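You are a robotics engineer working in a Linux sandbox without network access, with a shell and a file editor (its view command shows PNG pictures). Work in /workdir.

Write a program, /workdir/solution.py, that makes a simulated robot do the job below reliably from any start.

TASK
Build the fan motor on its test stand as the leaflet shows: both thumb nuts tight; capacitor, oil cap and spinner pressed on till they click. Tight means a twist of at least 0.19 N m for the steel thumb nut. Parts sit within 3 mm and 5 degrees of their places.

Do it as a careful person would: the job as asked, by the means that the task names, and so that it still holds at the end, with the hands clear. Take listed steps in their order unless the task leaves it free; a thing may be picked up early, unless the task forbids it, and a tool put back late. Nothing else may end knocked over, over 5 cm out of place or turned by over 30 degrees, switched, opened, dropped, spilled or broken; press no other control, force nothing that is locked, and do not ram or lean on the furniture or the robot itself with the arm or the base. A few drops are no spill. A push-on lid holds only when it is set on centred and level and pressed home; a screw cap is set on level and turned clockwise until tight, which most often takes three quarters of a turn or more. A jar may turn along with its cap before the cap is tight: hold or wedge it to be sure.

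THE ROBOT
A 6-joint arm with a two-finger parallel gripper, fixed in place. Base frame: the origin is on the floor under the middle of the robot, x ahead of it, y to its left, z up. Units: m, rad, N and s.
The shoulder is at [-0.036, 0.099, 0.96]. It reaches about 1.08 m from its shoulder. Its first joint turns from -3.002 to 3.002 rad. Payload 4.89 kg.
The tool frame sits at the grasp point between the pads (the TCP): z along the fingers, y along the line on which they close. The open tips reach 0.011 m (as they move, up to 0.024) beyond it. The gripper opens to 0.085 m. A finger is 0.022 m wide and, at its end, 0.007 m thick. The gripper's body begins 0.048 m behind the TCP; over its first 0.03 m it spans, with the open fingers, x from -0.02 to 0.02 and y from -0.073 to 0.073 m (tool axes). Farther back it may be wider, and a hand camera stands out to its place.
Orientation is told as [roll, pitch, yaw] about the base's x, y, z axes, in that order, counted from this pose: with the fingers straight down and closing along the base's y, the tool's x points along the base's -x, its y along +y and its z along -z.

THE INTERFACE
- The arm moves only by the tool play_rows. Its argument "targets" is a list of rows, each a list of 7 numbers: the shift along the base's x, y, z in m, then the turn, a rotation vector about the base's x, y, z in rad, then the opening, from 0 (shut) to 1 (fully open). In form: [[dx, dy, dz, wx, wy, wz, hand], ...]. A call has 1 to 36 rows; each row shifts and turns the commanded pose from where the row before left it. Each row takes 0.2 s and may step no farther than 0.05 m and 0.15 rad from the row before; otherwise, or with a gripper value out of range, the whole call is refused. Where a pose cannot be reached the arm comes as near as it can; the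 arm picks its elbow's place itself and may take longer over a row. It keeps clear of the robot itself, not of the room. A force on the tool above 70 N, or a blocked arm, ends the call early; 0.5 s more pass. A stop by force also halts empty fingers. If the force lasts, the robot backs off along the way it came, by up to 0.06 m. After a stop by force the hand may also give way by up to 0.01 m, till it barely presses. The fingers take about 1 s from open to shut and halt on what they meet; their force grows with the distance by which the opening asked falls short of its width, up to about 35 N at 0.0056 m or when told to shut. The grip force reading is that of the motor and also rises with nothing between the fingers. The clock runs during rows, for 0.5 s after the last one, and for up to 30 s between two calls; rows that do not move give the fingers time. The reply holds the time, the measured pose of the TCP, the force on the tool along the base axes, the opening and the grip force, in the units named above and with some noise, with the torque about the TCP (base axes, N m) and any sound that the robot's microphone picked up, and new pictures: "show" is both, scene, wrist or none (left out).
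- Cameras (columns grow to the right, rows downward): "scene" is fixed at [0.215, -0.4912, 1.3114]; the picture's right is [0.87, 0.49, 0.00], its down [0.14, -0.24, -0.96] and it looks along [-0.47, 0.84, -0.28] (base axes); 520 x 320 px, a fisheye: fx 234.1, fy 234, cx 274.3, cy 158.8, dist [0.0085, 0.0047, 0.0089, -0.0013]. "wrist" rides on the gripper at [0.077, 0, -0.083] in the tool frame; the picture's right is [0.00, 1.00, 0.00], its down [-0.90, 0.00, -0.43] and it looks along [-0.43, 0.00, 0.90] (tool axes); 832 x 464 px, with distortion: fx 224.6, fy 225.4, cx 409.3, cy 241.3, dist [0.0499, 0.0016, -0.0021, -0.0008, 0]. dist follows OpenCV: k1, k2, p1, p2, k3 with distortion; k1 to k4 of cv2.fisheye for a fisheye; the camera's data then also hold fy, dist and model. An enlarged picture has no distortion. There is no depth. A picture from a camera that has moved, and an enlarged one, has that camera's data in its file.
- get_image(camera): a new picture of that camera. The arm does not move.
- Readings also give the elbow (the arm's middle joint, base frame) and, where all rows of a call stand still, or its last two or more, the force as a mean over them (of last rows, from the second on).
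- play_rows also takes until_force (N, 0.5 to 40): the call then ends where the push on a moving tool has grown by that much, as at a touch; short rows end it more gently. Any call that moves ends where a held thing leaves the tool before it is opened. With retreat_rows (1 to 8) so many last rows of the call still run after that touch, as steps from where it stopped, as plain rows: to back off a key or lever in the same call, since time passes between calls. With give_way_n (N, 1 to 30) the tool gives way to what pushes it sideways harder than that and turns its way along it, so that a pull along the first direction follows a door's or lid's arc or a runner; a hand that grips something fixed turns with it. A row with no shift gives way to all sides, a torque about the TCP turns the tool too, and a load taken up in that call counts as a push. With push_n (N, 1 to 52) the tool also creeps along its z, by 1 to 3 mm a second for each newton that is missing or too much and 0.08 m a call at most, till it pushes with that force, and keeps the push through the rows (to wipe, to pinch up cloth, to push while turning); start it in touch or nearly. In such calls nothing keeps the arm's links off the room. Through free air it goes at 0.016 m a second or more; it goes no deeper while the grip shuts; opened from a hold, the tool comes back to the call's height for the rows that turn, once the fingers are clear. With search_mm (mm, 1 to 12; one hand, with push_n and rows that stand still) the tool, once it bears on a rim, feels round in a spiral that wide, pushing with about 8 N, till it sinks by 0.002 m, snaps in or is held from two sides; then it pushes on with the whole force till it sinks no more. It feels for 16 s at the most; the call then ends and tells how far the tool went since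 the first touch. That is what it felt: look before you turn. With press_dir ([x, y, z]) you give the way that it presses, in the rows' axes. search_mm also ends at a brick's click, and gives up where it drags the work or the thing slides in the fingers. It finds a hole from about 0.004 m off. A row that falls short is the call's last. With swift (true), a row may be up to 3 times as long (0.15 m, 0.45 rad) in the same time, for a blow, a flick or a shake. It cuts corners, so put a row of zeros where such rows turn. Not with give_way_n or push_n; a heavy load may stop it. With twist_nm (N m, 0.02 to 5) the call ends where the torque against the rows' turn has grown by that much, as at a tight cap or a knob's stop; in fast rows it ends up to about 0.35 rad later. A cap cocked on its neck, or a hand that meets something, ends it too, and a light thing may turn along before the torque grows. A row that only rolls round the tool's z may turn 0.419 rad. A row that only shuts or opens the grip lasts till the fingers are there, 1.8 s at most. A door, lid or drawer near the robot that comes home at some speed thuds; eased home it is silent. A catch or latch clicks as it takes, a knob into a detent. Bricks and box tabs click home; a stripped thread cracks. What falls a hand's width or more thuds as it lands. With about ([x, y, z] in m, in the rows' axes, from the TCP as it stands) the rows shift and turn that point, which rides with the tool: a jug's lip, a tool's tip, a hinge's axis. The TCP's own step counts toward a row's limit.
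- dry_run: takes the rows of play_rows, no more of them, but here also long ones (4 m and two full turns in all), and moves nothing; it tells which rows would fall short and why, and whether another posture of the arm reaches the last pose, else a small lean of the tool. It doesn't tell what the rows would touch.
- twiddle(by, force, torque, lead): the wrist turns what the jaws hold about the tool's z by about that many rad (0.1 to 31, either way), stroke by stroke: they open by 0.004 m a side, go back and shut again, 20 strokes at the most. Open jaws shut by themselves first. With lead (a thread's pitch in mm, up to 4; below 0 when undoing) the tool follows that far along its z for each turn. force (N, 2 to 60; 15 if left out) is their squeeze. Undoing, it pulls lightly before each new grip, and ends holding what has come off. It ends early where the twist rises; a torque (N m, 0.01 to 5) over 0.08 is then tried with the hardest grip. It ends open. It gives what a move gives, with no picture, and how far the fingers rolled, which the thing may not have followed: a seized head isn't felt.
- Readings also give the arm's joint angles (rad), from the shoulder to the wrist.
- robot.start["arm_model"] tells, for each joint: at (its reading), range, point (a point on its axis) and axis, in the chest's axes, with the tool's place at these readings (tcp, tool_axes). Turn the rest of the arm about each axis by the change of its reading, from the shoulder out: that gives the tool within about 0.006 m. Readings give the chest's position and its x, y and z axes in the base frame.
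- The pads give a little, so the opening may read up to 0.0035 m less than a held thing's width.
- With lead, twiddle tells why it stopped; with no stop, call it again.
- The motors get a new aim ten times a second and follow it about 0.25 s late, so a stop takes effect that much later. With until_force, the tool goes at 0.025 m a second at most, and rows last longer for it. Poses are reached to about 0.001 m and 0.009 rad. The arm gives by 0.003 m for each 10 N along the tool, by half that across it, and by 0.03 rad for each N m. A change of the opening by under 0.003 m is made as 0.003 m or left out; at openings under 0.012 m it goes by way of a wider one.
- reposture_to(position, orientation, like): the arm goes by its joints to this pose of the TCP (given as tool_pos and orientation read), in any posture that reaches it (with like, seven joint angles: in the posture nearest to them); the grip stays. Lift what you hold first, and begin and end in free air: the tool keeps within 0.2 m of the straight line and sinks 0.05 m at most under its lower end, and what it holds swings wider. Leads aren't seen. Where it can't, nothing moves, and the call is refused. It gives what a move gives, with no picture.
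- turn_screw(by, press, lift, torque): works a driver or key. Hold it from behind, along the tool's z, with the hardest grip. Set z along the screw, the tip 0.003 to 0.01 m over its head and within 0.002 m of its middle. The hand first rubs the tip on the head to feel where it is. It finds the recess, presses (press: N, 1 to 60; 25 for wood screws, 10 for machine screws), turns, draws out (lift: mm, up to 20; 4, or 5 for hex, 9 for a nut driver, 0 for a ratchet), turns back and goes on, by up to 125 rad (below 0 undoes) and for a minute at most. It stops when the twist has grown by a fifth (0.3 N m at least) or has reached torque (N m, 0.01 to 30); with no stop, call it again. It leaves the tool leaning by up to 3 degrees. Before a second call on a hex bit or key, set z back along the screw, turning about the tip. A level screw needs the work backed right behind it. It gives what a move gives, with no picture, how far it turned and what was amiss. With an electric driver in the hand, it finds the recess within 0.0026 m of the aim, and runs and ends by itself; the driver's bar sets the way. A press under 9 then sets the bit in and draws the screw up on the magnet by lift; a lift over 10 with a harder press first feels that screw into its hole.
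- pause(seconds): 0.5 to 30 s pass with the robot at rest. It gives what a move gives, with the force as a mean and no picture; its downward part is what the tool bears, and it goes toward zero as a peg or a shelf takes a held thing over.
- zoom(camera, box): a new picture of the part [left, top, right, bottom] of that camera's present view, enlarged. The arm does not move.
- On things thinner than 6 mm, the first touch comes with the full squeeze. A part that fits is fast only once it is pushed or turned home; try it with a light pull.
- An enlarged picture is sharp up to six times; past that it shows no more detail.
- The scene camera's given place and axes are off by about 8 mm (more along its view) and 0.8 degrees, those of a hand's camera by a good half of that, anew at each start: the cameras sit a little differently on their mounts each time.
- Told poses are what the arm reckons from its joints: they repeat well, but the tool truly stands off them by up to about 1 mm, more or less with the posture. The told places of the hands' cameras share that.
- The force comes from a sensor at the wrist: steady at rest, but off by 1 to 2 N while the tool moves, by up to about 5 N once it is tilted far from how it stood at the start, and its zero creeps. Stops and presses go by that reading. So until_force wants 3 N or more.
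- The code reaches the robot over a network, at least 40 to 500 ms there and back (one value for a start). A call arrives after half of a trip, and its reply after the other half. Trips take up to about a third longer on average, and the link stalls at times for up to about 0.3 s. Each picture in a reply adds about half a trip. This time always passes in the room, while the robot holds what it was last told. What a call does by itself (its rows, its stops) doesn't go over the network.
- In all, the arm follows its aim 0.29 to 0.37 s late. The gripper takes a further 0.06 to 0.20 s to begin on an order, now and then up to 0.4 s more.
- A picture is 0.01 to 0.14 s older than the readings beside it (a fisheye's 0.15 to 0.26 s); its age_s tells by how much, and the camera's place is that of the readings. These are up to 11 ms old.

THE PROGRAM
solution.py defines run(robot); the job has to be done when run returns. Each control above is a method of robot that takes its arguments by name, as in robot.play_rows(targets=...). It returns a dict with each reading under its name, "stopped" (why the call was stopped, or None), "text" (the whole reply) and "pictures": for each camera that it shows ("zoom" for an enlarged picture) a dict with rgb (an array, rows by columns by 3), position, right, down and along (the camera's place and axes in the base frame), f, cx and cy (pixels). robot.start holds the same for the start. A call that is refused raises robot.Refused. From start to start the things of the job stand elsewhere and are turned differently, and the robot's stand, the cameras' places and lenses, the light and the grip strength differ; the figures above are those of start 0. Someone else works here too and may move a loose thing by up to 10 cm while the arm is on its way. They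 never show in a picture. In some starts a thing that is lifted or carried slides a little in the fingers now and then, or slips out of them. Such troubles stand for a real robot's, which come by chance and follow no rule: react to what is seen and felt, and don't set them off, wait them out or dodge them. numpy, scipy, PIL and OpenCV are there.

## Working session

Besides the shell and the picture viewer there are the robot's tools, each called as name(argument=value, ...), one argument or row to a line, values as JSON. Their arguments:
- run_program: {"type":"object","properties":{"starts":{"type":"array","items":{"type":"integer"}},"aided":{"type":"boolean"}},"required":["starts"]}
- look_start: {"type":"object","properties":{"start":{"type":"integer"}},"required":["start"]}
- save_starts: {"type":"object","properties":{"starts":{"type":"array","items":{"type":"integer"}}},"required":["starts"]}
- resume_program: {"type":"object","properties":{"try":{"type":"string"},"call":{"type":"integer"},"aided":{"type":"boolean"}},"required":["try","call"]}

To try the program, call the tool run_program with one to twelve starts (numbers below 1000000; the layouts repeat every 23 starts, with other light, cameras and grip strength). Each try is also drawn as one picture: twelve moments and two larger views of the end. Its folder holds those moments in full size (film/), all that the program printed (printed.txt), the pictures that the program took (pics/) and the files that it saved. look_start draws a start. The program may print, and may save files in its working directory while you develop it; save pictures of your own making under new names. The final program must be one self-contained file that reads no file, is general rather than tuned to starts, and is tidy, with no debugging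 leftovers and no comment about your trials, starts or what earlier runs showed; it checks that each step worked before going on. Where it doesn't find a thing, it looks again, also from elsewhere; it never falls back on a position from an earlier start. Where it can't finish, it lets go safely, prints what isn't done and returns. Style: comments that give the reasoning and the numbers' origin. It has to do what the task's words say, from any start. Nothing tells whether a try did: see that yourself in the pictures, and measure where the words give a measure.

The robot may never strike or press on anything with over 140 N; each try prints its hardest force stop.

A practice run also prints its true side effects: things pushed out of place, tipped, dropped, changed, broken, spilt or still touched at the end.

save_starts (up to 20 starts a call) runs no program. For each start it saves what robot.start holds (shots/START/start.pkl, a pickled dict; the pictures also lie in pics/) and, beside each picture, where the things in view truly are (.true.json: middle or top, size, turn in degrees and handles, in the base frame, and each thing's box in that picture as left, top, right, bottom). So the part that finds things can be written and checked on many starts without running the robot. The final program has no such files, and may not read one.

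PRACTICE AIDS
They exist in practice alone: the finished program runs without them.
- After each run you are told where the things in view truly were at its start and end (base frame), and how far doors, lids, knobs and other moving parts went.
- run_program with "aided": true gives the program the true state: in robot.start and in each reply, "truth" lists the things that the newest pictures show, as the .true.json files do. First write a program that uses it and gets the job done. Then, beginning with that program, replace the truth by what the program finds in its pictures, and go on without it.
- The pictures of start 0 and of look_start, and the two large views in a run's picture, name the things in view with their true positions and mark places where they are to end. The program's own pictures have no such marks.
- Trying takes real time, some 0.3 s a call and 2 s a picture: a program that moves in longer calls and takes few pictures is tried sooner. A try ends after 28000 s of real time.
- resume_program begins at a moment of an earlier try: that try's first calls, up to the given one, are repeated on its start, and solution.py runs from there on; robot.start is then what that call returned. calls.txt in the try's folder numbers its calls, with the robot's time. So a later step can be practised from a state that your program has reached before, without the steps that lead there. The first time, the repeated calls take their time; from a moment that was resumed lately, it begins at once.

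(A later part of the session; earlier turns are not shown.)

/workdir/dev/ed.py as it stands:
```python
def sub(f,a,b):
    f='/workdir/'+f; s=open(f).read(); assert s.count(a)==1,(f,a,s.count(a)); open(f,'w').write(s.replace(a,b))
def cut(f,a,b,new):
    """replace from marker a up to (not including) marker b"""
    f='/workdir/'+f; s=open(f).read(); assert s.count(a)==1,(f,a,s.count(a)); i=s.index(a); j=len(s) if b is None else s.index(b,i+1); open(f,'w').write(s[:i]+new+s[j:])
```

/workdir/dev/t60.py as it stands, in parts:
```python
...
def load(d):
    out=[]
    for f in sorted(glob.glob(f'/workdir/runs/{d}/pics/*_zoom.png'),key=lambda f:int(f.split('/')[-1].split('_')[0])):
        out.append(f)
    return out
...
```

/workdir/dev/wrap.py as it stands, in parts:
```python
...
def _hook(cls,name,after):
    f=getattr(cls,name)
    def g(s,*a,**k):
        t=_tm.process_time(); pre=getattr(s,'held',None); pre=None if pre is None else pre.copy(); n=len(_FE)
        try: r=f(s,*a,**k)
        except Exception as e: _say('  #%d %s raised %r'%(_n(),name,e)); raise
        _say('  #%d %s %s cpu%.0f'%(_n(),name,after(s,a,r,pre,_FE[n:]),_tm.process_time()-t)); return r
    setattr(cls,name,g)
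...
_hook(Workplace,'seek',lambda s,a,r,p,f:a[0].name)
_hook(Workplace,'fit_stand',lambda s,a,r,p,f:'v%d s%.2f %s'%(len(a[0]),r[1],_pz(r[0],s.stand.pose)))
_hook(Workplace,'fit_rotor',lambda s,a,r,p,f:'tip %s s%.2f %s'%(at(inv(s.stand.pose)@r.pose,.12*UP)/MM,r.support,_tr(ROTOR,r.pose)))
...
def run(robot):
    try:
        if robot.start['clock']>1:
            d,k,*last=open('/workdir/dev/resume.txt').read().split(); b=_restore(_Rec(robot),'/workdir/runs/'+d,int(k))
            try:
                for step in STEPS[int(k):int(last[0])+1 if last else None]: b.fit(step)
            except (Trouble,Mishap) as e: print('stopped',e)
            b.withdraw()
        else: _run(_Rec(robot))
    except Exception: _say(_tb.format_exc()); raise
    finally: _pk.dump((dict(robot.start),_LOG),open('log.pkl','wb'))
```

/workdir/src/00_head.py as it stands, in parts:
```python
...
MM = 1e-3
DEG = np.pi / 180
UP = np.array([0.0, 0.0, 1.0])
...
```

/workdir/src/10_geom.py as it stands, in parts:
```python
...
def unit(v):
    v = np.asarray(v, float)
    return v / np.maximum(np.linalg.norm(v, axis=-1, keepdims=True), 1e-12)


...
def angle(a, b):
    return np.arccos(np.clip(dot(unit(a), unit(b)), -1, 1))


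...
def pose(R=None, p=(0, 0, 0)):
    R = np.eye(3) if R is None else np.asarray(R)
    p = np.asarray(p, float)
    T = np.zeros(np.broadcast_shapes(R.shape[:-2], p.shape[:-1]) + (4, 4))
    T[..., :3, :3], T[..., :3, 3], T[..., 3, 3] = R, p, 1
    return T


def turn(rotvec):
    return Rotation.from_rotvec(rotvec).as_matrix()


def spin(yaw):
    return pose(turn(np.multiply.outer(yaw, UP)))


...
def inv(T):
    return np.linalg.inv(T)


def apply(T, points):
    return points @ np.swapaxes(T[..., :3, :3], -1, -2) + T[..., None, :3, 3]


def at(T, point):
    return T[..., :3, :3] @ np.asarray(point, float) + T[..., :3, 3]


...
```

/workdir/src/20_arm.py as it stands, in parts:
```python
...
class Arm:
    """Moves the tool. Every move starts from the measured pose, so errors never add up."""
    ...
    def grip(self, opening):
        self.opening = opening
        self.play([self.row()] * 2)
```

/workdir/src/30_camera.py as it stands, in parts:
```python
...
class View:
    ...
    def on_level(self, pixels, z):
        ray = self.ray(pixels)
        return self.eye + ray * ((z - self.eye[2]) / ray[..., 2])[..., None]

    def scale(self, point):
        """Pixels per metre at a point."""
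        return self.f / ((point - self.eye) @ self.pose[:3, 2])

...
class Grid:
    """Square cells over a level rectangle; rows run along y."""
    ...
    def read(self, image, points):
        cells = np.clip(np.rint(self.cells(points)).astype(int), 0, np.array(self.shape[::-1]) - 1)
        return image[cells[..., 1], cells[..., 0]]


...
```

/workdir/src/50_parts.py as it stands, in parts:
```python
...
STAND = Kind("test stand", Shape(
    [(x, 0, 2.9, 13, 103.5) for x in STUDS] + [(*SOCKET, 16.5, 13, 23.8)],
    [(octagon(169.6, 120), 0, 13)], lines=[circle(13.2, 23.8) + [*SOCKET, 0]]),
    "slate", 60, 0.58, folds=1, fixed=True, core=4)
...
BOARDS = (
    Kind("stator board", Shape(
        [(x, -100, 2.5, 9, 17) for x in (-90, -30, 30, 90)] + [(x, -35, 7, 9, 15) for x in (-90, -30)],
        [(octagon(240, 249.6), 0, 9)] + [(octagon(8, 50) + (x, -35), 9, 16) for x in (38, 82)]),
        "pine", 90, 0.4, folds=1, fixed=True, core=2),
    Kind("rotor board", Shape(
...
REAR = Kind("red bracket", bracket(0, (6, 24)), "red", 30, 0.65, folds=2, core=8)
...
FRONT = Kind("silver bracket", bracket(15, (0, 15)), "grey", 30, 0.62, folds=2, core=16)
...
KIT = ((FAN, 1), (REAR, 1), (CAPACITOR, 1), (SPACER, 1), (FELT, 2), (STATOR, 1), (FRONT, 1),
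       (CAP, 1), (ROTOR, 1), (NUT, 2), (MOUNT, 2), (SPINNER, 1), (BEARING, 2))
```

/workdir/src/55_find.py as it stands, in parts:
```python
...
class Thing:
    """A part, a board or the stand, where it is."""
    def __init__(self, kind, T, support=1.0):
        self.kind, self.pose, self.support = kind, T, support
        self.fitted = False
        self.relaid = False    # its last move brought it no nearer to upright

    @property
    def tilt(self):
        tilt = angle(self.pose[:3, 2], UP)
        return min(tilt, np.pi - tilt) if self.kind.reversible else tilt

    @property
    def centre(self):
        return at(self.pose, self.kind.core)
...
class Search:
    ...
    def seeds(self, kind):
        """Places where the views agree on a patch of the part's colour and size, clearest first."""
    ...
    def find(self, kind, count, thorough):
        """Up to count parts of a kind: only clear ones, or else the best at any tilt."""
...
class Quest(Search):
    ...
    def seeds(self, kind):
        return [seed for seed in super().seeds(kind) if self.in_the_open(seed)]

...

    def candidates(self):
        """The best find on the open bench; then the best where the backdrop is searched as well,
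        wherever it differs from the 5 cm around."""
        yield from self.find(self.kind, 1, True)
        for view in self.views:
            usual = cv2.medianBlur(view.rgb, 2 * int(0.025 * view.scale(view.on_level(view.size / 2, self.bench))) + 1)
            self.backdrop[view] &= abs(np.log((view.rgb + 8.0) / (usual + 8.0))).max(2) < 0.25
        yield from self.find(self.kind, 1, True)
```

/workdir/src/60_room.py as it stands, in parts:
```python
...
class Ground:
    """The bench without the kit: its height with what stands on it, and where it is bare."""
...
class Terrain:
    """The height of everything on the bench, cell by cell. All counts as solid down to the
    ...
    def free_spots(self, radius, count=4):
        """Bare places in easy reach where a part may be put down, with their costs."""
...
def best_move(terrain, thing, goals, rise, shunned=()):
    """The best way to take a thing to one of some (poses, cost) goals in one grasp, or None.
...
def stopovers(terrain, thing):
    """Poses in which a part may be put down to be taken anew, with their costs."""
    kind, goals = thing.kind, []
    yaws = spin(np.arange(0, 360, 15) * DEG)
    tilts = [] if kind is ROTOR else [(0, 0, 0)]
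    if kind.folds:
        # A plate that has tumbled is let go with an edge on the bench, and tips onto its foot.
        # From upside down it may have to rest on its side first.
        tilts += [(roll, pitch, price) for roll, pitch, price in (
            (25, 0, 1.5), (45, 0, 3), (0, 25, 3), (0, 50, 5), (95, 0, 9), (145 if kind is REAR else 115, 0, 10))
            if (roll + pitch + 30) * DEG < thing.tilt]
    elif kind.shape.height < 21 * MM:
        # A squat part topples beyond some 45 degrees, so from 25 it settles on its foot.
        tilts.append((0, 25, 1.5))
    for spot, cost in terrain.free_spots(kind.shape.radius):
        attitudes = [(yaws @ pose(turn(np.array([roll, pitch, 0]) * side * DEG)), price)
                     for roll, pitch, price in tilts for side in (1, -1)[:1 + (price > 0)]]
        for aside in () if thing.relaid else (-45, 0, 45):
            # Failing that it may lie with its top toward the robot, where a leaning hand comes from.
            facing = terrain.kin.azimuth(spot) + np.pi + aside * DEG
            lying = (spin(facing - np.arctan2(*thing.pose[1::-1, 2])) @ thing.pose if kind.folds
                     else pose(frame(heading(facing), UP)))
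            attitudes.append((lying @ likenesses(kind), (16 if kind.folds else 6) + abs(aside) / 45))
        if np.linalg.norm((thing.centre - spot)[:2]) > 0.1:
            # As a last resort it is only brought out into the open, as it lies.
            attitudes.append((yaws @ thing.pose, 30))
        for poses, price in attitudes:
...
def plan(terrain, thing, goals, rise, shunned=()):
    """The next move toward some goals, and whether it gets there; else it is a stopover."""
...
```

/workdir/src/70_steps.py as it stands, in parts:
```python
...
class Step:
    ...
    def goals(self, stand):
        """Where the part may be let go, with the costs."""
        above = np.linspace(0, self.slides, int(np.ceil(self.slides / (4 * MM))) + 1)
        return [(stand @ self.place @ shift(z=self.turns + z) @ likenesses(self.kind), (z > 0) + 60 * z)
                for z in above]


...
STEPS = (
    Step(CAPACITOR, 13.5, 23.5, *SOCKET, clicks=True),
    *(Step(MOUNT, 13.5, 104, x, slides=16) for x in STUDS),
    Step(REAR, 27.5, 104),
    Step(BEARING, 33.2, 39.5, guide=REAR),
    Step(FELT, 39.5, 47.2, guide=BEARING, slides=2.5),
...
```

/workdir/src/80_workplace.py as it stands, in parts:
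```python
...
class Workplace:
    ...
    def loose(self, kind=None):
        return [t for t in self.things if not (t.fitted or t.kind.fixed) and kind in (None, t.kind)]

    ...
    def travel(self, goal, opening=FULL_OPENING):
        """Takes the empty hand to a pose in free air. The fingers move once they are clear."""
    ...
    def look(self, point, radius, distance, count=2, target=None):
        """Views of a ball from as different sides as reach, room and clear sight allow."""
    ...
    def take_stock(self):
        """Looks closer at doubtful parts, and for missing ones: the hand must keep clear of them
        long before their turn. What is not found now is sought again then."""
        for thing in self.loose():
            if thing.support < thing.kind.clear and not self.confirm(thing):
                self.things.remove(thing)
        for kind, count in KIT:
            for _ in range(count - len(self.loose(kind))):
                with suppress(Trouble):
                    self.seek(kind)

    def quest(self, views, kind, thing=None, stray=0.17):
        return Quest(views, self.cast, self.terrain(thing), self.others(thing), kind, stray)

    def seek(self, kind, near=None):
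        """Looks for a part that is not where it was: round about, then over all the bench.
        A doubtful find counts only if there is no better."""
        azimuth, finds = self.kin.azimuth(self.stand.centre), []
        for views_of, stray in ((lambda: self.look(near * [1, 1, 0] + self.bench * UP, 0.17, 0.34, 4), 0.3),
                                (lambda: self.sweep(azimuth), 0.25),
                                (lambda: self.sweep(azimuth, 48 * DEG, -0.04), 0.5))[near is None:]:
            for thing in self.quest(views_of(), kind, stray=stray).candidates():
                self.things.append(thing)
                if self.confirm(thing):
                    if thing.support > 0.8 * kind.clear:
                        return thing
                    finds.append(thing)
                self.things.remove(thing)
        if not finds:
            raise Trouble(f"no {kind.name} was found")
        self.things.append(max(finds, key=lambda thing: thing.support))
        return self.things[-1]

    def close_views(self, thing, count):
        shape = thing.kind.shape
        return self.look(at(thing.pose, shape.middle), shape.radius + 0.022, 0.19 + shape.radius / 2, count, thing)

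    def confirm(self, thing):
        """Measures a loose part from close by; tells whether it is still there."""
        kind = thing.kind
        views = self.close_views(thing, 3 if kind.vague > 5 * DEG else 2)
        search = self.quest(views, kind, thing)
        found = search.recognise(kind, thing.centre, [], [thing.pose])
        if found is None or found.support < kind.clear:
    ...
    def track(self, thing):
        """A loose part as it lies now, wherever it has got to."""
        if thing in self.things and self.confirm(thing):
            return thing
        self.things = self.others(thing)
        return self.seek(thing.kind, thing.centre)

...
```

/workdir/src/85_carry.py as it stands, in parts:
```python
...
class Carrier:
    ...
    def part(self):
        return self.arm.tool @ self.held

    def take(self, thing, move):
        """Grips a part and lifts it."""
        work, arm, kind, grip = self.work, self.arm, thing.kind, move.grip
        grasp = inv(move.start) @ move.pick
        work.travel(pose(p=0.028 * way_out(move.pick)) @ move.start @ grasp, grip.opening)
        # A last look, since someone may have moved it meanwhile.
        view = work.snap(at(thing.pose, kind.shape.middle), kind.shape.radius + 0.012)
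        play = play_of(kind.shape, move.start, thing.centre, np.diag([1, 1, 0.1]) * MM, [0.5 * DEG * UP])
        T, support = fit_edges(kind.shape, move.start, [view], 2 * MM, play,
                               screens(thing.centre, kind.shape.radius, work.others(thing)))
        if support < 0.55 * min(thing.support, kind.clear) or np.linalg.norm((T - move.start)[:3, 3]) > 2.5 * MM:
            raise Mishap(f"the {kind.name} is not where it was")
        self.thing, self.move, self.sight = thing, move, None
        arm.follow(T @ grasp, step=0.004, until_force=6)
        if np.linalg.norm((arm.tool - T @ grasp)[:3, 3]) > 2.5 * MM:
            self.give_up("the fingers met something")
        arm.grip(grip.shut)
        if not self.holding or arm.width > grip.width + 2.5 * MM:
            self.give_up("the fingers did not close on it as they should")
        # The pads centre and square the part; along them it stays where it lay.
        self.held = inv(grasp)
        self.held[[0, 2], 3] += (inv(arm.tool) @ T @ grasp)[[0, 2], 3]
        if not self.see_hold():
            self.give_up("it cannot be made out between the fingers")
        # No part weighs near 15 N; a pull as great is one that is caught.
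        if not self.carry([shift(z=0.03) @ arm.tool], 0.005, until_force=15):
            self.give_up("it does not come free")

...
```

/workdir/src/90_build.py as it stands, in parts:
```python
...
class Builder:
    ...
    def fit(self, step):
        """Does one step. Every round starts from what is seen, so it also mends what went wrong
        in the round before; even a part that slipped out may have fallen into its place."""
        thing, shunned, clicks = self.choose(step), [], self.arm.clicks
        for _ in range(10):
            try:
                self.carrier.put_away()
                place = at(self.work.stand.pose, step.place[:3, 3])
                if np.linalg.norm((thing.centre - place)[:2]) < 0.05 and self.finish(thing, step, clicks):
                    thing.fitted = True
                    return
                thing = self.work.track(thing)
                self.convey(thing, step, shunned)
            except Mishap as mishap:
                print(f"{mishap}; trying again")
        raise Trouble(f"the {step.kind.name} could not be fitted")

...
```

```bash
cd /workdir && awk '/^STEP 9/,0' runs/040_start2028/trace.txt | grep -v '^    #' | cut -c1-220 | head -70; echo; echo ==== ; sed -n 1,40p runs/040_start2106/trace.txt | cut -c1-200;  awk '/^STEP 12/,0' runs/040_start2106/trace.txt | cut -c1-220 | head -30; cat dev/t73.py dev/t60.py dev/t74.py
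```

```text
STEP 9 silver bracket at call 405
  #411 confirm silver bracket True s0.72 [346.18 862.75 769.08] tilt0.0 yaw135.0 | true d[-0.2  0.2 -0.6] tilt 0 (est 0) cpu1
  #418 see_hold True still- s0.63/0.63 moved [-0.13  0.03  0.06] [ 0.24 -0.23  0.  ] | true d[0.2 0.4 0.7] tilt 0 (est 0) cpu0
  #419 take c1.1 w36.0/35.9 ff34 phi6 pick6 place6 goal [-0.   0.  69.5] tilt0.0 yaw180.0 last look s0.59 cpu0
  #422 insert raised Mishap('silver bracket: it slipped out of the fingers')
  #429 confirm silver bracket False s0.72 [345.45 858.97 906.61] tilt0.2 yaw-45.4 | true d[ -24.4  -30.  -138.1] tilt 180 (est 0) cpu6
  #447 confirm silver bracket True s0.75 [320.35 829.25 796.01] tilt179.5 yaw130.8 | true d[ 0.7 -0.2 -0.5] tilt 180 (est 179) cpu1
  #447 seek silver bracket cpu28
  #454 see_hold True still- s0.65/0.65 moved [-0.06  0.07  0.05] [ 0.57  0.05 -0.07] | true d[ 0.2 -0.4  0.5] tilt 180 (est 180) cpu0
  #455 take c20.0 w36.0/35.9 ff34 phi165 pick15 place15 goal [-428.31  270.1    27.09] tilt179.5 yaw-55.8 last look s0.63 cpu0
  #459 see_hold True still0.08 s0.59/0.72 moved [-0.47 -0.03  5.32] [-0.44  1.62 -0.01] | true d[ 0.3 -0.1 -0.1] tilt 178 (est 178) cpu0
  #463 set_down [844.55 207.49 787.23] tilt179.2 yaw99.7 cpu1
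  #469 confirm silver bracket True s0.59 [844.45 207.95 787.29] tilt179.2 yaw-80.3 | true d[-0.6  0.  -0.8] tilt 180 (est 179) cpu6
  #476 see_hold True still- s0.75/0.75 moved [-0.05  0.04  0.1 ] [0.22 0.88 0.  ] | true d[ 0.4 -0.6  0.3] tilt 180 (est 180) cpu0
  #477 take c20.1 w14.0/14.0 ff33 phi149 pick31 place35 goal [-439.65  274.51   25.17] tilt115.0 yaw69.2 last look s0.71 cpu0
  #480 see_hold True still0.82 s- moved [0. 0. 0.] [0. 0. 0.] | true d[ 0.4 -0.2  0.4] tilt 115 (est 115) cpu0
  #484 set_down [854.09 199.51 785.32] tilt115.1 yaw-135.0 cpu0
  #491 confirm silver bracket True s0.67 [829.89 223.78 787.03] tilt178.5 yaw44.9 | true d[ 0.3 -0.1 -0.5] tilt 180 (est 178) cpu6
  #498 see_hold True still- s0.63/0.63 moved [-0.12  0.18  0.33] [ 0.63 -0.62  0.13] | true d[ 0.2 -0.4  0.9] tilt 180 (est 179) cpu0
  #499 take c20.0 w36.0/35.9 ff34 phi164 pick15 place15 goal [-428.49  269.95   27.29] tilt178.5 yaw-44.1 last look s0.61 cpu0
  #502 see_hold True still0.93 s- moved [0. 0. 0.] [0. 0. 0.] | true d[-0.   0.4  0.1] tilt 178 (est 178) cpu0
  #506 set_down [845.65 208.75 786.87] tilt178.5 yaw111.8 cpu0
  #513 confirm silver bracket True s0.63 [845.06 209.02 787.11] tilt179.8 yaw-68.8 | true d[-0.1 -0.  -0.6] tilt 180 (est 180) cpu7
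  #520 see_hold True still- s0.76/0.76 moved [ 0.07  0.08 -0.24] [-0.38  0.77 -0.18] | true d[-0.4 -0.7  0.3] tilt 180 (est 180) cpu0
  #521 take c20.1 w14.0/14.0 ff34 phi149 pick30 place35 goal [-439.65  274.51   25.17] tilt115.0 yaw69.2 last look s0.74 cpu0
  #524 see_hold True still0.85 s- moved [0. 0. 0.] [0. 0. 0.] | true d[0.3 0.1 0.5] tilt 115 (est 115) cpu0
  #528 set_down [855.15 199.36 785.3 ] tilt114.9 yaw-135.2 cpu0
  #535 confirm silver bracket True s0.64 [830.46 224.14 787.39] tilt178.8 yaw-135.3 | true d[-0.3 -0.3 -0.9] tilt 180 (est 179) cpu12
  #542 see_hold True still- s0.61/0.61 moved [-0.28  0.22  0.33] [ 0.63 -0.42  0.18] | true d[-0.5 -0.5 -0.4] tilt 180 (est 179) cpu0
  #543 take c20.0 w36.0/35.9 ff34 phi165 pick15 place15 goal [-428.42  270.     27.22] tilt178.8 yaw-52.5 last look s0.60 cpu0
  #546 see_hold True still0.96 s- moved [0. 0. 0.] [0. 0. 0.] | true d[-0.5 -0.2  0.1] tilt 178 (est 179) cpu0
  #550 set_down [845.86 207.78 786.98] tilt179.1 yaw103.1 cpu0
  #557 confirm silver bracket True s0.60 [845.45 208.35 786.99] tilt179.5 yaw102.7  cpu6
  #564 see_hold True still- s0.68/0.68 moved [-0.05  0.03  0.  ] [-0.14 -0.67 -0.17] | true d[-0.1 -0.5  0.3] tilt 180 (est 180) cpu0
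  #565 take c20.2 w14.0/14.0 ff34 phi136 pick45 place20 goal [-440.29  268.21   25.17] tilt115.0 yaw99.2 last look s0.75 cpu0
  #568 see_hold True still0.64 s- moved [0. 0. 0.] [0. 0. 0.] | true d[ 0.3 -0.2  0.4] tilt 115 (est 115) cpu0
  #572 set_down [857.69 205.37 785.12] tilt115.0 yaw-105.1 cpu0
  #579 confirm silver bracket True s0.63 [823.8  214.72 787.13] tilt179.7 yaw-105.4 | true d[ 0.1 -0.7 -0.6] tilt 180 (est 180) cpu6
  #583 take raised Mishap('the silver bracket is not where it was')
  #590 confirm silver bracket False s0.63 [823.8  214.72 787.13] tilt179.7 yaw-105.4 | true d[84.1  9.3 -0.6] tilt 180 (est 180) cpu12
  #608 confirm silver bracket True s0.63 [907.7  224.71 787.23] tilt179.4 yaw-105.5 | true d[ 0.4 -0.8 -0.7] tilt 180 (est 179) cpu1
  #608 seek silver bracket cpu35
  #615 see_hold True still- s0.78/0.78 moved [-0.2   0.06  0.1 ] [ 0.55 -0.37 -0.05] | true d[-0.2 -0.4  0.4] tilt 180 (est 180) cpu0
  #616 take c20.0 w36.0/35.9 ff34 phi165 pick15 place15 goal [-428.31  270.09   27.1 ] tilt179.4 yaw-42.4 last look s0.79 cpu0
  #619 see_hold True still0.83 s- moved [0. 0. 0.] [0. 0. 0.] | true d[-0.2 -0.1  0. ] tilt 180 (est 180) cpu0
  #623 set_down [845.8  208.39 787.27] tilt179.3 yaw113.5 cpu0
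  #630 confirm silver bracket True s0.69 [845.41 208.66 786.99] tilt179.5 yaw113.5  cpu0
  #637 see_hold True still- s0.76/0.76 moved [-0.02  0.08 -0.26] [-0.31  0.76 -0.29] | true d[-0.4 -0.1 -0.7] tilt 180 (est 180) cpu0
  #638 take c20.1 w14.0/14.0 ff34 phi149 pick30 place35 goal [-439.65  274.51   25.17] tilt115.0 yaw69.2 last look s0.74 cpu0
  #641 see_hold True still0.85 s- moved [0. 0. 0.] [0. 0. 0.] | true d[ 0.1 -0.1  0.4] tilt 115 (est 115) cpu0
  #645 set_down [854.93 199.69 785.41] tilt115.2 yaw-135.3 cpu0
  #645 fit raised Trouble('the silver bracket could not be fitted')

====
  #50 survey bench 0.7596 cast [0.04 0.08]
     test stand s0.71 [593.   509.83 759.61] tilt0.0 yaw-146.2
     stator board s0.54 [361.18 642.56 759.51] tilt0.0 yaw-45.0
     rotor board s0.54 [721.57 274.62 759.45] tilt0.0 yaw-43.1
     fan blade s0.79 [841.09 252.39 768.89] tilt1.3 yaw52.5
     red bracket s0.72 [417.24 541.27 770.16] tilt11.5 yaw11.2
     capacitor s0.68 [519.92 652.97 784.4 ] tilt108.3 yaw-51.2
     spacer s0.77 [636.16 411.41 759.66] tilt0.0 yaw-5.2
     felt ring s0.87 [315.06 639.4  774.47] tilt0.0 yaw7.4
     felt ring s0.84 [272.71 681.85 774.48] tilt0.0 yaw4.7
     stator s0.62 [449.36 646.32 768.62] tilt0.0 yaw135.0
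     oil cap s0.80 [661.5  150.54 768.4 ] tilt0.0 yaw-0.9
     rotor s0.54 [747.65 427.24 768.86] tilt0.0 yaw-23.1
     thumb nut s0.83 [703.2  221.26 768.38] tilt0.0 yaw-0.1
     thumb nut s0.76 [589.16 307.43 768.59] tilt0.0 yaw0.7
     rubber mount s0.80 [331.91 506.48 768.21] tilt0.0 yaw-3.2
     rubber mount s0.80 [354.55 476.7  768.27] tilt0.0 yaw-2.2
     bearing s0.77 [523.16 616.49 759.49] tilt0.0 yaw1.3
     spinner s0.57 [685.98 307.55 768.27] tilt4.7 yaw0.3 cpu133
  #58 confirm spinner True s0.72 [686.12 307.21 768.49] tilt0.0 yaw0.5 | true d[-0.1  0.8  0.4] tilt 0 (est 0) cpu1
  #115 confirm silver bracket True s0.67 [347.06 720.73 768.56] tilt0.0 yaw135.0 | true d[-1.1  0.3 -0.1] tilt 0 (est 0) cpu1
  #115 seek silver bracket cpu6
  #215 seek raised Trouble('no bearing was found')
  #221 fit_stand v2 s0.66 [ 0.17 -0.29  0.  ] tilt0.0 yaw-0.0 cpu0
STEP 0 capacitor at call 221
  #227 confirm capacitor True s0.58 [519.89 653.26 783.84] tilt108.2 yaw-63.5  cpu1
  #234 see_hold True still- s0.71/0.71 moved [ 0.03 -0.08  0.1 ] [-0.02  0.19 -0.03]  cpu0
  #235 take c10.5 w26.0/26.1 ff34 phi105 pick7 place15 goal [ 234.23 -479.44   12.97] tilt90.0 yaw-83.1 last look s0.75 cpu0
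  #239 see_hold True still0.92 s- moved [0. 0. 0.] [0. 0. 0.]  cpu0
    #241 t417 until=3.5 [ 233.82 -480.31   12.99] F [-0.5  0.4  3.2] Tz0.02 w26.1 
  #243 set_down [131.39 779.34 772.6 ] tilt89.8 yaw-86.7 cpu0
  #250 confirm capacitor True s0.66 [131.37 779.02 772.58] tilt89.5 yaw19.4  cpu1
  #257 see_hold True still- s0.82/0.82 moved [0.08 0.02 0.22] [ 0.22 -0.42  0.01]  cpu0
  #258 take c5.2 w26.0/25.7 ff34 phi48 pick41 place48 goal [ 64.  -40.   13.5] tilt0.0 yaw-135.0 last look s0.79 cpu0
  #262 see_hold True still0.77 s- moved [0. 0. 0.] [0. 0. 0.]  cpu0
  #263 fit_stand v1 s0.59 [-0.24  0.41  0.  ] tilt0.0 yaw0.1 cpu0
    #266 t468 until=3.5 [ 64.15 -39.8   15.87] F [ 1.9 -0.5  2.4] Tz-0.22 w25.7 
    #267 t471 until=12 [ 63.98 -39.95  15.94] F [ 2.  -0.2  0.7] Tz-0.21 w25.7 stopped in row 8: the force on the tool changed by as much as was aske
    #268 t475 until=30 [ 64.04 -39.61  14.57] F [ 2.  -1.2  2.6] Tz-0.21 w25.7 heard: snap stopped in row 16: the force on the tool changed by as much as was ask
  #270 insert  cpu0
STEP 12 bearing at call 899
  #1002 seek raised Trouble('no bearing was found')
  #1002 fit raised Trouble('no bearing was found')
exec(open('/workdir/dev/t60.py').read())
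import pickle
np.set_printoptions(precision=3,suppress=True,linewidth=160)
d='040_start2106'; st=pickle.load(open(f'/workdir/runs/{d}/state0.pkl','rb')); W=st['work']
K={k.name:k for k in (STAND,*BOARDS,*(k for k,_ in KIT))}
known=[Thing(K[n],T,s) for n,T,s,f in st['things']]
print(' '.join('%s%d'%(t.kind.name.split()[-1][:3],100*t.support) for t in known))
fs=load(d); views=[view_of(f) for f in fs[1:25]]
me,bench=calibrate(views,[Paint(v.rgb,W['cast'])['bench'] for v in views],.76)
s=Search(views,bench,W['cast'],known); p=np.array([.392,.81,.768])
seeds=s.seeds(BEARING); print(np.array(seeds[:8]))
vs=best_views(views,p,BEARING.patch)
for seed in [p]+[x for x in seeds if np.linalg.norm(x-p)<.02]:
  for tilts in BEARING.tilts:
    t=s.match(BEARING,seed,tilts,vs); print(tilts,t and (t.centre,t.tilt/DEG,t.support,s.stands_out(t,vs)))
for v in vs:
    print([ (chroma(v.rgb)[tuple(v.project(q).astype(int)[::-1])]-W['cast']) for q in (p,p+[.003,0,.004],p+[-.003,0,.004],p+[.03,.02,-.008])])
"""survey from the pictures of an untraced run"""
import sys,glob,json
import numpy as np
for f in sorted(glob.glob('/workdir/src/*.py')): exec(compile(open(f).read(),f,'exec'))
def load(d):
    out=[]
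    for f in sorted(glob.glob(f'/workdir/runs/{d}/pics/*_zoom.png'),key=lambda f:int(f.split('/')[-1].split('_')[0])):
        out.append(f)
    return out
def view_of(f):
    j=json.load(open(f[:-4]+'.json')); j['rgb']=cv2.imread(f)[...,::-1].copy()
    return View(j,told_pose(j),np.eye(4))
import glob,re,collections,numpy as np
clear={'capacitor':None}
for f in sorted(glob.glob('/workdir/src/*.py')): exec(compile(open(f).read(),f,'exec'))
C={k.name:k.clear for k,_ in KIT}; T=collections.defaultdict(list); F=[]
for f in sorted(glob.glob('/workdir/runs/0[2-4]*/trace.txt')):
    if int(f.split('/')[-2][:3])<23: continue
    for l in open(f):
        m=re.search(r'confirm (.*) True s([\d.]+) .*true d\[(.*?)\] tilt (\S+)',l)
        if m:
            d=np.linalg.norm([float(x) for x in m[3].split()]); r=float(m[2])/C[m[1]]
            (T[m[1]].append((round(r,2),f.split('/')[-2][4:]+'/'+m[4])) if d<12 else F.append((f.split('/')[-2],m[1],round(r,2),round(d))))
for k,v in T.items(): v.sort(); print(k,len(v),'median',v[len(v)//2][0],v[:5])
print(F)
```

```bash
cd /workdir && cat dev/ed.py; cat > dev/t75.py <<'E'
"""plans for tumbled brackets"""
exec(open('/workdir/dev/t60.py').read())
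import pickle,time
np.set_printoptions(precision=3,suppress=True,linewidth=160)
def world(d,k):
    st=pickle.load(open(f'/workdir/runs/{d}/state{k}.pkl','rb'))
    K={k.name:k for k in (STAND,*BOARDS,*(k for k,_ in KIT))}
    things=[]
    for n,T,s,f in st['things']: t=Thing(K[n],T,s); t.fitted=f; things.append(t)
    g=Ground.__new__(Ground); g.grid=Grid.__new__(Grid)
    g.level,g.grid.__dict__,g.bare,g.top=pickle.load(open(f'/workdir/runs/{d}/ground.pkl','rb'))
    start,_=pickle.load(open(f'/workdir/runs/{d}/log.pkl','rb'))
    class R: pass
    r=R(); r.start=start
    return things,g,Arm(r).kin
if __name__=='__main__':
  for d in sys.argv[1:]:
   for kind,k in ((FRONT,9),(REAR,3)):
    things,g,kin=world(d,k); th=[t for t in things if t.kind is kind][0]; others=[t for t in things if t is not th]
    ter=Terrain(kin,g,others); step=STEPS[k]
    for spot,c in ter.free_spots(.05)[:2]:
      for yaw in (0,50,100,140):
        T=spin(yaw*DEG)@pose(turn([np.pi*(1 if kind is FRONT else 1),0,0])); T[:3,3]=spot; T[2,3]+=g.level-apply(T,kind.shape.skin)[:,2].min()
        t=Thing(kind,T); out=[]; t0=time.time()
        for n in range(6):
            m,arr=plan(ter,t,step.goals(things[0].pose),step.rise+.008)
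            if m is None: out.append('none'); break
            tl=angle(m.goal[:3,2],UP)/DEG
            out.append('%s c%.1f w%.0f pk%.0f pl%.0f tilt%.0f'%('GO' if arr else 'stop',m.cost,m.grip.width/MM,angle(m.pick[:3,2],-UP)/DEG,angle(m.place[:3,2],-UP)/DEG,tl))
            if arr: break
            G=m.goal.copy(); old=t.tilt
            rest=180 if tl>(104 if kind is FRONT else 170) else tl if tl>104 else 90 if tl>84 else 54 if (tl>40 and kind is FRONT and abs(G[2,0])<.1) else 0
            z=G[:3,2]; ax=np.cross(UP,z); 
            if np.linalg.norm(ax)>1e-6: G[:3,:3]=turn(unit(ax)*(rest-tl)*DEG)@G[:3,:3]
            G[2,3]+=g.level-apply(G,kind.shape.skin)[:,2].min()
            t=Thing(kind,G); t.relaid=t.tilt>max(old-20*DEG,50*DEG)
        print(d[4:],kind.name[:3],spot[:2],yaw,' | '.join(out),'%.0fs'%(time.time()-t0),flush=True)
E
export OMP_NUM_THREADS=1 OPENBLAS_NUM_THREADS=1; timeout 500 python3 dev/t75.py 040_start2028
```

```text
def sub(f,a,b):
    f='/workdir/'+f; s=open(f).read(); assert s.count(a)==1,(f,a,s.count(a)); open(f,'w').write(s.replace(a,b))
def cut(f,a,b,new):
    """replace from marker a up to (not including) marker b"""
    f='/workdir/'+f; s=open(f).read(); assert s.count(a)==1,(f,a,s.count(a)); i=s.index(a); j=len(s) if b is None else s.index(b,i+1); open(f,'w').write(s[:i]+new+s[j:])
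start2028 sil [0.845 0.208] 0 stop c19.6 w36 pk15 pl15 tilt180 | stop c20.1 w14 pk30 pl35 tilt115 | stop c20.2 w14 pk30 pl35 tilt115 | stop c20.2 w14 pk30 pl35 tilt115 | stop c20.2 w14 pk30 pl35 tilt115 | stop c20.2 w14 pk30 pl35 tilt115 38s
start2028 sil [0.845 0.208] 50 stop c19.8 w36 pk15 pl15 tilt180 | stop c20.1 w14 pk30 pl35 tilt115 | stop c20.2 w14 pk30 pl35 tilt115 | stop c20.2 w14 pk30 pl35 tilt115 | stop c20.2 w14 pk30 pl35 tilt115 | stop c20.2 w14 pk30 pl35 tilt115 37s
start2028 sil [0.845 0.208] 100 stop c19.9 w36 pk15 pl15 tilt180 | stop c20.1 w14 pk30 pl35 tilt115 | stop c20.2 w14 pk30 pl35 tilt115 | stop c20.2 w14 pk30 pl35 tilt115 | stop c20.2 w14 pk30 pl35 tilt115 | stop c20.2 w14 pk30 pl35 tilt115 36s
start2028 sil [0.845 0.208] 140 stop c19.8 w36 pk15 pl15 tilt180 | stop c20.1 w14 pk30 pl35 tilt115 | stop c20.2 w14 pk30 pl35 tilt115 | stop c20.2 w14 pk30 pl35 tilt115 | stop c20.2 w14 pk30 pl35 tilt115 | stop c20.2 w14 pk30 pl35 tilt115 37s
start2028 sil [0.899 0.145] 0 stop c19.6 w36 pk15 pl15 tilt180 | stop c20.1 w14 pk30 pl35 tilt115 | stop c20.2 w14 pk30 pl35 tilt115 | stop c20.2 w14 pk30 pl35 tilt115 | stop c20.2 w14 pk30 pl35 tilt115 | stop c20.2 w14 pk30 pl35 tilt115 36s
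start2028 sil [0.899 0.145] 50 stop c19.8 w36 pk15 pl15 tilt180 | stop c20.1 w14 pk30 pl35 tilt115 | stop c20.2 w14 pk30 pl35 tilt115 | stop c20.2 w14 pk30 pl35 tilt115 | stop c20.2 w14 pk30 pl35 tilt115 | stop c20.2 w14 pk30 pl35 tilt115 37s
start2028 sil [0.899 0.145] 100 stop c19.9 w36 pk15 pl15 tilt180 | stop c20.1 w14 pk30 pl35 tilt115 | stop c20.2 w14 pk30 pl35 tilt115 | stop c20.2 w14 pk30 pl35 tilt115 | stop c20.2 w14 pk30 pl35 tilt115 | stop c20.2 w14 pk30 pl35 tilt115 36s
start2028 sil [0.899 0.145] 140 stop c19.8 w36 pk15 pl15 tilt180 | stop c20.1 w14 pk30 pl35 tilt115 | stop c20.2 w14 pk30 pl35 tilt115 | stop c20.2 w14 pk30 pl35 tilt115 | stop c20.2 w14 pk30 pl35 tilt115 | stop c20.2 w14 pk30 pl35 tilt115 36s
start2028 red [0.845 0.208] 0 stop c17.9 w36 pk0 pl35 tilt145 | stop c22.7 w12 pk55 pl45 tilt45 | GO c2.3 w36 pk0 pl0 tilt0 15s
start2028 red [0.845 0.208] 50 stop c18.0 w36 pk0 pl35 tilt145 | stop c22.7 w12 pk55 pl45 tilt45 | GO c2.3 w36 pk0 pl0 tilt0 15s
start2028 red [0.845 0.208] 100 stop c18.1 w36 pk0 pl35 tilt145 | stop c22.7 w12 pk55 pl45 tilt45 | GO c2.3 w36 pk0 pl0 tilt0 15s
start2028 red [0.845 0.208] 140 stop c18.0 w36 pk0 pl35 tilt145 | stop c22.7 w12 pk55 pl45 tilt45 | GO c2.3 w36 pk0 pl0 tilt0 15s
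start2028 red [0.899 0.145] 0 stop c17.8 w36 pk0 pl35 tilt145 | stop c22.7 w12 pk55 pl45 tilt45 | GO c2.3 w36 pk0 pl0 tilt0 14s
start2028 red [0.899 0.145] 50 stop c18.0 w36 pk0 pl35 tilt145 | stop c22.7 w12 pk55 pl45 tilt45 | GO c2.3 w36 pk0 pl0 tilt0 15s
start2028 red [0.899 0.145] 100 stop c18.1 w36 pk0 pl35 tilt145 | stop c22.7 w12 pk55 pl45 tilt45 | GO c2.3 w36 pk0 pl0 tilt0 15s
start2028 red [0.899 0.145] 140 stop c18.0 w36 pk0 pl35 tilt145 | stop c22.7 w12 pk55 pl45 tilt45 | GO c2.3 w36 pk0 pl0 tilt0 15s
```

```bash
cd /workdir && export OMP_NUM_THREADS=1 OPENBLAS_NUM_THREADS=1; python3 dev/t74.py; grep -l "tilt1[0-9][0-9]" runs/0[2-4]*/trace.txt | head -30; grep -h "set_down" runs/0[2-4]*/trace.txt | awk '{for(i=1;i<=NF;i++) if($i ~ /^tilt/) print int(substr($i,5)/5+0.5)*5}' | sort -n | uniq -c
```

```text
rubber mount 124 median 1.3 [(0.96, 'start2063/90'), (0.99, 'start2063/90'), (1.01, 'start1005/90'), (1.04, 'start2063/90'), (1.04, 'start2063/90')]
red bracket 61 median 1.15 [(0.92, 'start33/121'), (0.97, 'start33/141'), (0.97, 'start43/18'), (1.0, 'start33/141'), (1.03, 'start29/12')]
bearing 101 median 1.27 [(0.84, 'start8/90'), (0.93, 'start15/0'), (0.93, 'start41/90'), (0.96, 'start36/90'), (0.99, 'start1002/90')]
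felt ring 82 median 1.07 [(0.84, 'start2075/0'), (0.84, 'start4/0'), (0.91, 'start43/0'), (0.92, 'start44/0'), (0.94, 'start66/0')]
stator 42 median 1.11 [(0.95, 'start2106/0'), (0.96, 'start0/0'), (0.96, 'start41/17'), (1.0, 'start2129/0'), (1.02, 'start35/0')]
rotor 82 median 0.98 [(0.62, 'start29/94'), (0.7, 'start34/94'), (0.7, 'start44/94'), (0.74, 'start2/90'), (0.79, 'start6/94')]
spacer 52 median 1.27 [(1.06, 'start34/0'), (1.11, 'start29/90'), (1.11, 'start37/90'), (1.11, 'start6/90'), (1.13, 'start29/90')]
silver bracket 63 median 1.1 [(0.89, 'start39/0'), (0.94, 'start0/0'), (0.94, 'start2075/54'), (0.95, 'start2028/180'), (0.95, 'start2075/0')]
thumb nut 79 median 1.21 [(0.75, 'start32/90'), (0.91, 'start32/90'), (1.01, 'start35/0'), (1.03, 'start7/90'), (1.03, 'start8/0')]
oil cap 37 median 1.17 [(0.92, 'start37/26'), (1.04, 'start7/0'), (1.04, 'start8/0'), (1.07, 'start34/0'), (1.07, 'start44/24')]
fan blade 35 median 1.18 [(1.11, 'start0/1'), (1.11, 'start35/0'), (1.13, 'start45/7'), (1.15, 'start8/0'), (1.16, 'start1/11')]
spinner 12 median 1.16 [(1.03, 'start32/0'), (1.06, 'start2090/0'), (1.11, 'start32/0'), (1.13, 'start45/30'), (1.16, 'start19/0')]
capacitor 9 median 1.05 [(0.81, 'start1007/90'), (0.9, 'start56/90'), (0.94, 'start1023/90'), (1.02, 'start1007/90'), (1.05, 'start56/90')]
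[('027_start33', 'red bracket', 0.65, 18), ('028_start40', 'rubber mount', 0.6, 247), ('028_start40', 'rubber mount', 0.66, 747), ('031_start1002', 'silver bracket', 0.84, 188), ('040_start1017', 'silver bracket', 0.77, 108), ('040_start1017', 'silver bracket', 0.76, 106), ('040_start1017', 'silver bracket', 0.58, 90), ('040_start1017', 'silver bracket', 0.73, 79), ('040_start1017', 'silver bracket', 0.71, 79), ('040_start1017', 'silver bracket', 0.71, 79), ('040_start1017', 'silver bracket', 0.71, 85), ('040_start1017', 'silver bracket', 0.71, 87), ('040_start1017', 'silver bracket', 0.73, 85)]
runs/026_start33/trace.txt
runs/026_start36/trace.txt
runs/027_start33/trace.txt
runs/029_start29/trace.txt
runs/031_start1001/trace.txt
runs/031_start1002/trace.txt
runs/040_start1017/trace.txt
runs/040_start2008/trace.txt
runs/040_start2028/trace.txt
runs/040_start2106/trace.txt
runs/040_start2129/trace.txt
     15 0
     13 25
      1 45
      1 55
     68 90
      4 115
      8 120
      2 140
      4 180
```

```bash
cd /workdir && cat > dev/t76.py <<'E'
exec(open('/workdir/dev/t75.py').read().split("if __name__")[0])
for d in sys.argv[1:]:
    kind,k=FRONT,9
    things,g,kin=world(d,k); th=[t for t in things if t.kind is kind][0]; others=[t for t in things if t is not th]
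    ter=Terrain(kin,g,others); yaws = spin(np.arange(0, 360, 15) * DEG)
    spots=ter.free_spots(kind.shape.radius); print(spots)
    for spot,c in spots[:1]:
      for tilt in (180,90):
       for yaw in (0,100):
        T=spin(yaw*DEG)@pose(turn([tilt*DEG,0,0])); T[:3,3]=spot; T[2,3]+=g.level-apply(T,kind.shape.skin)[:,2].min()
        t=Thing(kind,T)
        for roll,pitch in ((115,0),(100,0),(95,0),(85,0),(70,0),(0,95),(0,70)) if tilt==180 else ((0,0),(25,0),(45,0)):
            goals=[]
            for s2,c2 in spots:
              for side in (1,-1):
                poses=yaws @ pose(turn(np.array([roll, pitch, 0]) * side * DEG))
                foot = at(poses, kind.shape.middle); foot[:, 2] = apply(poses[0], kind.shape.sparse)[:, 2].min()
                goals.append((pose(p=s2 - foot) @ poses, c2))
            m=best_move(ter,t,goals,.03)
            print(tilt,yaw,roll,pitch,m and 'c%.1f (spot %.1f) w%.0f pk%.0f pl%.0f'%(m.cost,m.price,m.grip.width/MM,angle(m.pick[:3,2],-UP)/DEG,angle(m.place[:3,2],-UP)/DEG),flush=True)
E
export OMP_NUM_THREADS=1 OPENBLAS_NUM_THREADS=1; timeout 550 python3 dev/t76.py 040_start2028
```

```text
[(array([0.845, 0.208, 0.76 ]), np.float64(0.7413334412630723)), (array([0.899, 0.145, 0.76 ]), np.float64(1.0914608787832831)), (array([0.503, 0.505, 0.76 ]), np.float64(1.1847541064248874)), (array([0.917, 0.244, 0.76 ]), np.float64(1.3730830240459477))]
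180 0 115 0 c10.4 (spot 0.7) w14 pk30 pl35
180 0 100 0 c11.2 (spot 0.7) w14 pk45 pl35
180 0 95 0 c11.6 (spot 0.7) w14 pk45 pl40
180 0 85 0 c13.0 (spot 0.7) w14 pk60 pl35
180 0 70 0 c16.5 (spot 0.7) w14 pk60 pl50
180 0 0 95 c6.3 (spot 0.7) w36 pk45 pl40
180 0 0 70 c9.7 (spot 0.7) w36 pk45 pl65
180 100 115 0 c10.1 (spot 0.7) w14 pk30 pl35
180 100 100 0 c10.9 (spot 0.7) w14 pk45 pl35
180 100 95 0 c11.3 (spot 0.7) w14 pk45 pl40
180 100 85 0 c12.9 (spot 0.7) w14 pk45 pl50
180 100 70 0 c17.2 (spot 0.7) w14 pk45 pl65
180 100 0 95 c6.3 (spot 0.7) w36 pk45 pl40
180 100 0 70 c9.3 (spot 0.7) w36 pk60 pl50
90 0 0 0 c9.7 (spot 0.7) w24 pk42 pl48
90 0 25 0 c8.0 (spot 0.7) w24 pk35 pl30
90 0 45 0 c7.3 (spot 0.7) w24 pk22 pl23
90 100 0 0 None
90 100 25 0 None
90 100 45 0 c8.3 (spot 0.7) w24 pk0 pl45
```

```bash
cd /workdir && cat > /tmp/e.py <<'E'
exec(open('/workdir/dev/ed.py').read())
sub('src/55_find.py','''        self.relaid = False    # its last move brought it no nearer to upright

''','''        self.relaid = False    # its last move brought it no nearer to upright
        self.missed = False    # the fingers went for it and did not get it

    @property
    def doubtful(self):
        """Drawings, shadows and other things' edges can feign up to this much of a part."""
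        return self.support < 0.87 * self.kind.clear

''')
cut('src/55_find.py','    def candidates(self):',None,'''    def candidates(self):
        """The best find on the open bench; then the best where the backdrop is searched as well,
        wherever it differs from the 5 cm around; last, mere patches of the part's colour, since
        a soft lens may show faint edges only from close by."""
        patches = self.seeds(self.kind)[:2]
        yield from self.find(self.kind, 1, True)
        for view in self.views:
            usual = cv2.medianBlur(view.rgb, 2 * int(0.025 * view.scale(view.on_level(view.size / 2, self.bench))) + 1)
            self.backdrop[view] &= abs(np.log((view.rgb + 8.0) / (usual + 8.0))).max(2) < 0.25
        yield from self.find(self.kind, 1, True)
        yield from (Thing(self.kind, pose(p=seed - self.kind.core), 0) for seed in patches)


''')
sub('src/80_workplace.py','''                self.things.remove(thing)
        for kind, count in KIT:
            for _ in range(count - len(self.loose(kind))):
                with suppress(Trouble):
''','''                self.things.remove(thing)
            elif thing.doubtful:
                self.challenge(thing, max(thing.support, 0.8 * thing.kind.clear))
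        for kind, count in KIT:
            for _ in range(count - len(self.loose(kind))):
                with suppress(Trouble, Mishap):
''')
sub('src/80_workplace.py','''                    if thing.support > 0.8 * kind.clear:
''','''                    if not thing.doubtful:
''')
sub('src/80_workplace.py','''    def close_views(self, thing, count):
        shape = thing.kind.shape
        return self.look(at(thing.pose, shape.middle), shape.radius + 0.022, 0.19 + shape.radius / 2, count, thing)

    def confirm(self, thing):
        """Measures a loose part from close by; tells whether it is still there."""
        kind = thing.kind
        views = self.close_views(thing, 3 if kind.vague > 5 * DEG else 2)
        search = self.quest(views, kind, thing)
''','''    def challenge(self, thing, support):
        """Looks elsewhere for the part that a doubtful thing is taken for. A find with more than
        some support takes its place. Returns the one that stays."""
        with suppress(Trouble, Mishap):
            rival = self.seek(thing.kind, thing.centre)
            thing, loser = (rival, thing) if rival.support > support else (thing, rival)
            self.things.remove(loser)
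        return thing

    def confirm(self, thing):
        """Measures a loose part from close by; tells whether it is seen there."""
        kind, shape = thing.kind, thing.kind.shape
        try:
            views = self.look(at(thing.pose, shape.middle), shape.radius + 0.022, 0.19 + shape.radius / 2,
                              3 if kind.vague > 5 * DEG else 2, thing)
        except Mishap:
            return False
        search = self.quest(views, kind, thing)
''')
sub('src/80_workplace.py','''        if thing in self.things and self.confirm(thing):
            return thing
''','''        if thing in self.things and self.confirm(thing):
            return self.challenge(thing, 0.8 * thing.support) if thing.missed and thing.doubtful else thing
''')
sub('src/85_carry.py','''        grasp = inv(move.start) @ move.pick
        work.travel(''','''        grasp, thing.missed = inv(move.start) @ move.pick, True
        work.travel(''')
sub('src/85_carry.py','''        self.held = inv(grasp)
        self.held[[0, 2], 3]''','''        self.held, thing.missed = inv(grasp), False
        self.held[[0, 2], 3]''')
sub('src/90_build.py','        for _ in range(10):\n            try:','        for _ in range(16):\n            try:')
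sub('src/60_room.py','''        # From upside down it may have to rest on its side first.
        tilts += [(roll, pitch, price) for roll, pitch, price in (
            (25, 0, 1.5), (45, 0, 3), (0, 25, 3), (0, 50, 5), (95, 0, 9), (145 if kind is REAR else 115, 0, 10))
''','''        # From upside down it may have to rest on its side first, or the red one on edge and posts.
        tilts += [(roll, pitch, price) for roll, pitch, price in (
            (18, 0, 1.5), (45, 0, 3), (0, 25, 3), (0, 50, 5), (95, 0, 9), *[(145, 0, 10)] * (kind is REAR))
''')
sub('src/60_room.py','''        for aside in () if thing.relaid else (-45, 0, 45):
''','''        for aside in () if thing.relaid or kind.folds and thing.tilt > 160 * DEG else (-45, 0, 45):
''')
E
python3 /tmp/e.py; grep -n "close_views" src/* dev/wrap.py dev/drop.py; tail -c 200 src/55_find.py | cat -A | tail -4; head -3 src/60_room.py; export OMP_NUM_THREADS=1 OPENBLAS_NUM_THREADS=1; sed -i 's/for yaw in (0,50,100,140)/for yaw in (0,100)/; s/\[:2\]:$/[:1]:/' dev/t75.py; timeout 500 python3 dev/t75.py 040_start2028 040_start1012
```

```text
        yield from self.find(self.kind, 1, True)$
        yield from (Thing(self.kind, pose(p=seed - self.kind.core), 0) for seed in patches)$
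$
$
# --------------------------------------------------------- room for the hand

class Hand:
start2028 sil [0.845 0.208] 0 stop c20.6 w14 pk45 pl40 tilt95 | stop c9.8 w24 pk42 pl48 tilt0 | GO c0.7 w36 pk0 pl0 tilt0 24s
start2028 sil [0.845 0.208] 100 stop c20.3 w14 pk45 pl40 tilt95 | stop c9.8 w24 pk42 pl48 tilt0 | GO c0.7 w36 pk0 pl0 tilt0 23s
start2028 red [0.845 0.208] 0 stop c17.9 w36 pk0 pl35 tilt145 | stop c22.7 w12 pk55 pl45 tilt45 | GO c2.3 w36 pk0 pl0 tilt0 15s
start2028 red [0.845 0.208] 100 stop c18.1 w36 pk0 pl35 tilt145 | stop c22.7 w12 pk55 pl45 tilt45 | GO c2.3 w36 pk0 pl0 tilt0 15s
start1012 sil [0.87 0.18] 0 stop c20.8 w14 pk45 pl40 tilt95 | stop c10.0 w24 pk42 pl48 tilt0 | GO c0.5 w36 pk0 pl0 tilt0 23s
start1012 sil [0.87 0.18] 100 stop c20.4 w14 pk45 pl40 tilt95 | stop c10.0 w24 pk42 pl48 tilt0 | GO c0.5 w36 pk0 pl0 tilt0 23s
start1012 red [0.87 0.18] 0 stop c18.0 w36 pk0 pl35 tilt145 | stop c22.9 w12 pk55 pl45 tilt45 | GO c3.1 w24 pk0 pl0 tilt0 14s
start1012 red [0.87 0.18] 100 stop c18.3 w36 pk0 pl35 tilt145 | stop c22.9 w12 pk55 pl45 tilt45 | GO c3.1 w24 pk0 pl0 tilt0 16s
```

```bash
cd /workdir && cat > /tmp/e.py <<'E'
exec(open('/workdir/dev/ed.py').read())
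sub('dev/wrap.py',"d,k,*last=open('/workdir/dev/resume.txt').read().split();","d,k,*last=min((l.split() for l in open('/workdir/dev/resume.txt')),key=lambda l:np.linalg.norm(np.subtract(_pk.load(open(f'/workdir/runs/{l[0]}/log.pkl','rb'))[1][_pk.load(open(f'/workdir/runs/{l[0]}/state{l[1]}.pkl','rb'))['call']-1][2]['joint angles' if 'joint angles' in robot.start else 'tool_pos'],robot.start['joint angles' if 'joint angles' in robot.start else 'tool_pos'])));")
sub('dev/wrap.py',"_hook(Workplace,'fit_stand'","_hook(Workplace,'challenge',lambda s,a,r,p,f:'%s replaced=%s s%.2f'%(r.kind.name,r is not a[0],r.support))\n_hook(Workplace,'fit_stand'")
E
python3 /tmp/e.py; python3 - <<'E'
import pickle
for d,k in (('040_start1017',9),('040_start2028',9),('040_start2106',12)):
    s,l=pickle.load(open(f'/workdir/runs/{d}/log.pkl','rb')); c=pickle.load(open(f'/workdir/runs/{d}/state{k}.pkl','rb'))['call']
    print(c,l[c-1][0],list(l[c-1][2].keys()), l[c-1][2].get('tool_pos'), l[c-2][2].get('tool_pos'))
E
```

```text
440 zoom ['stopped', 'text', '2.27 times; it has an f, cx and cy of its own', 'truth', 'pictures'] None [0.5472, 0.3878, 0.9675]
405 zoom ['stopped', 'text', '2.28 times; it has an f, cx and cy of its own', 'truth', 'pictures'] None [0.6303, 0.5302, 0.9676]
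899 zoom ['stopped', 'text', '2.27 times; it has an f, cx and cy of its own', 'truth', 'pictures'] None [0.5384, 0.6178, 0.9848]
```

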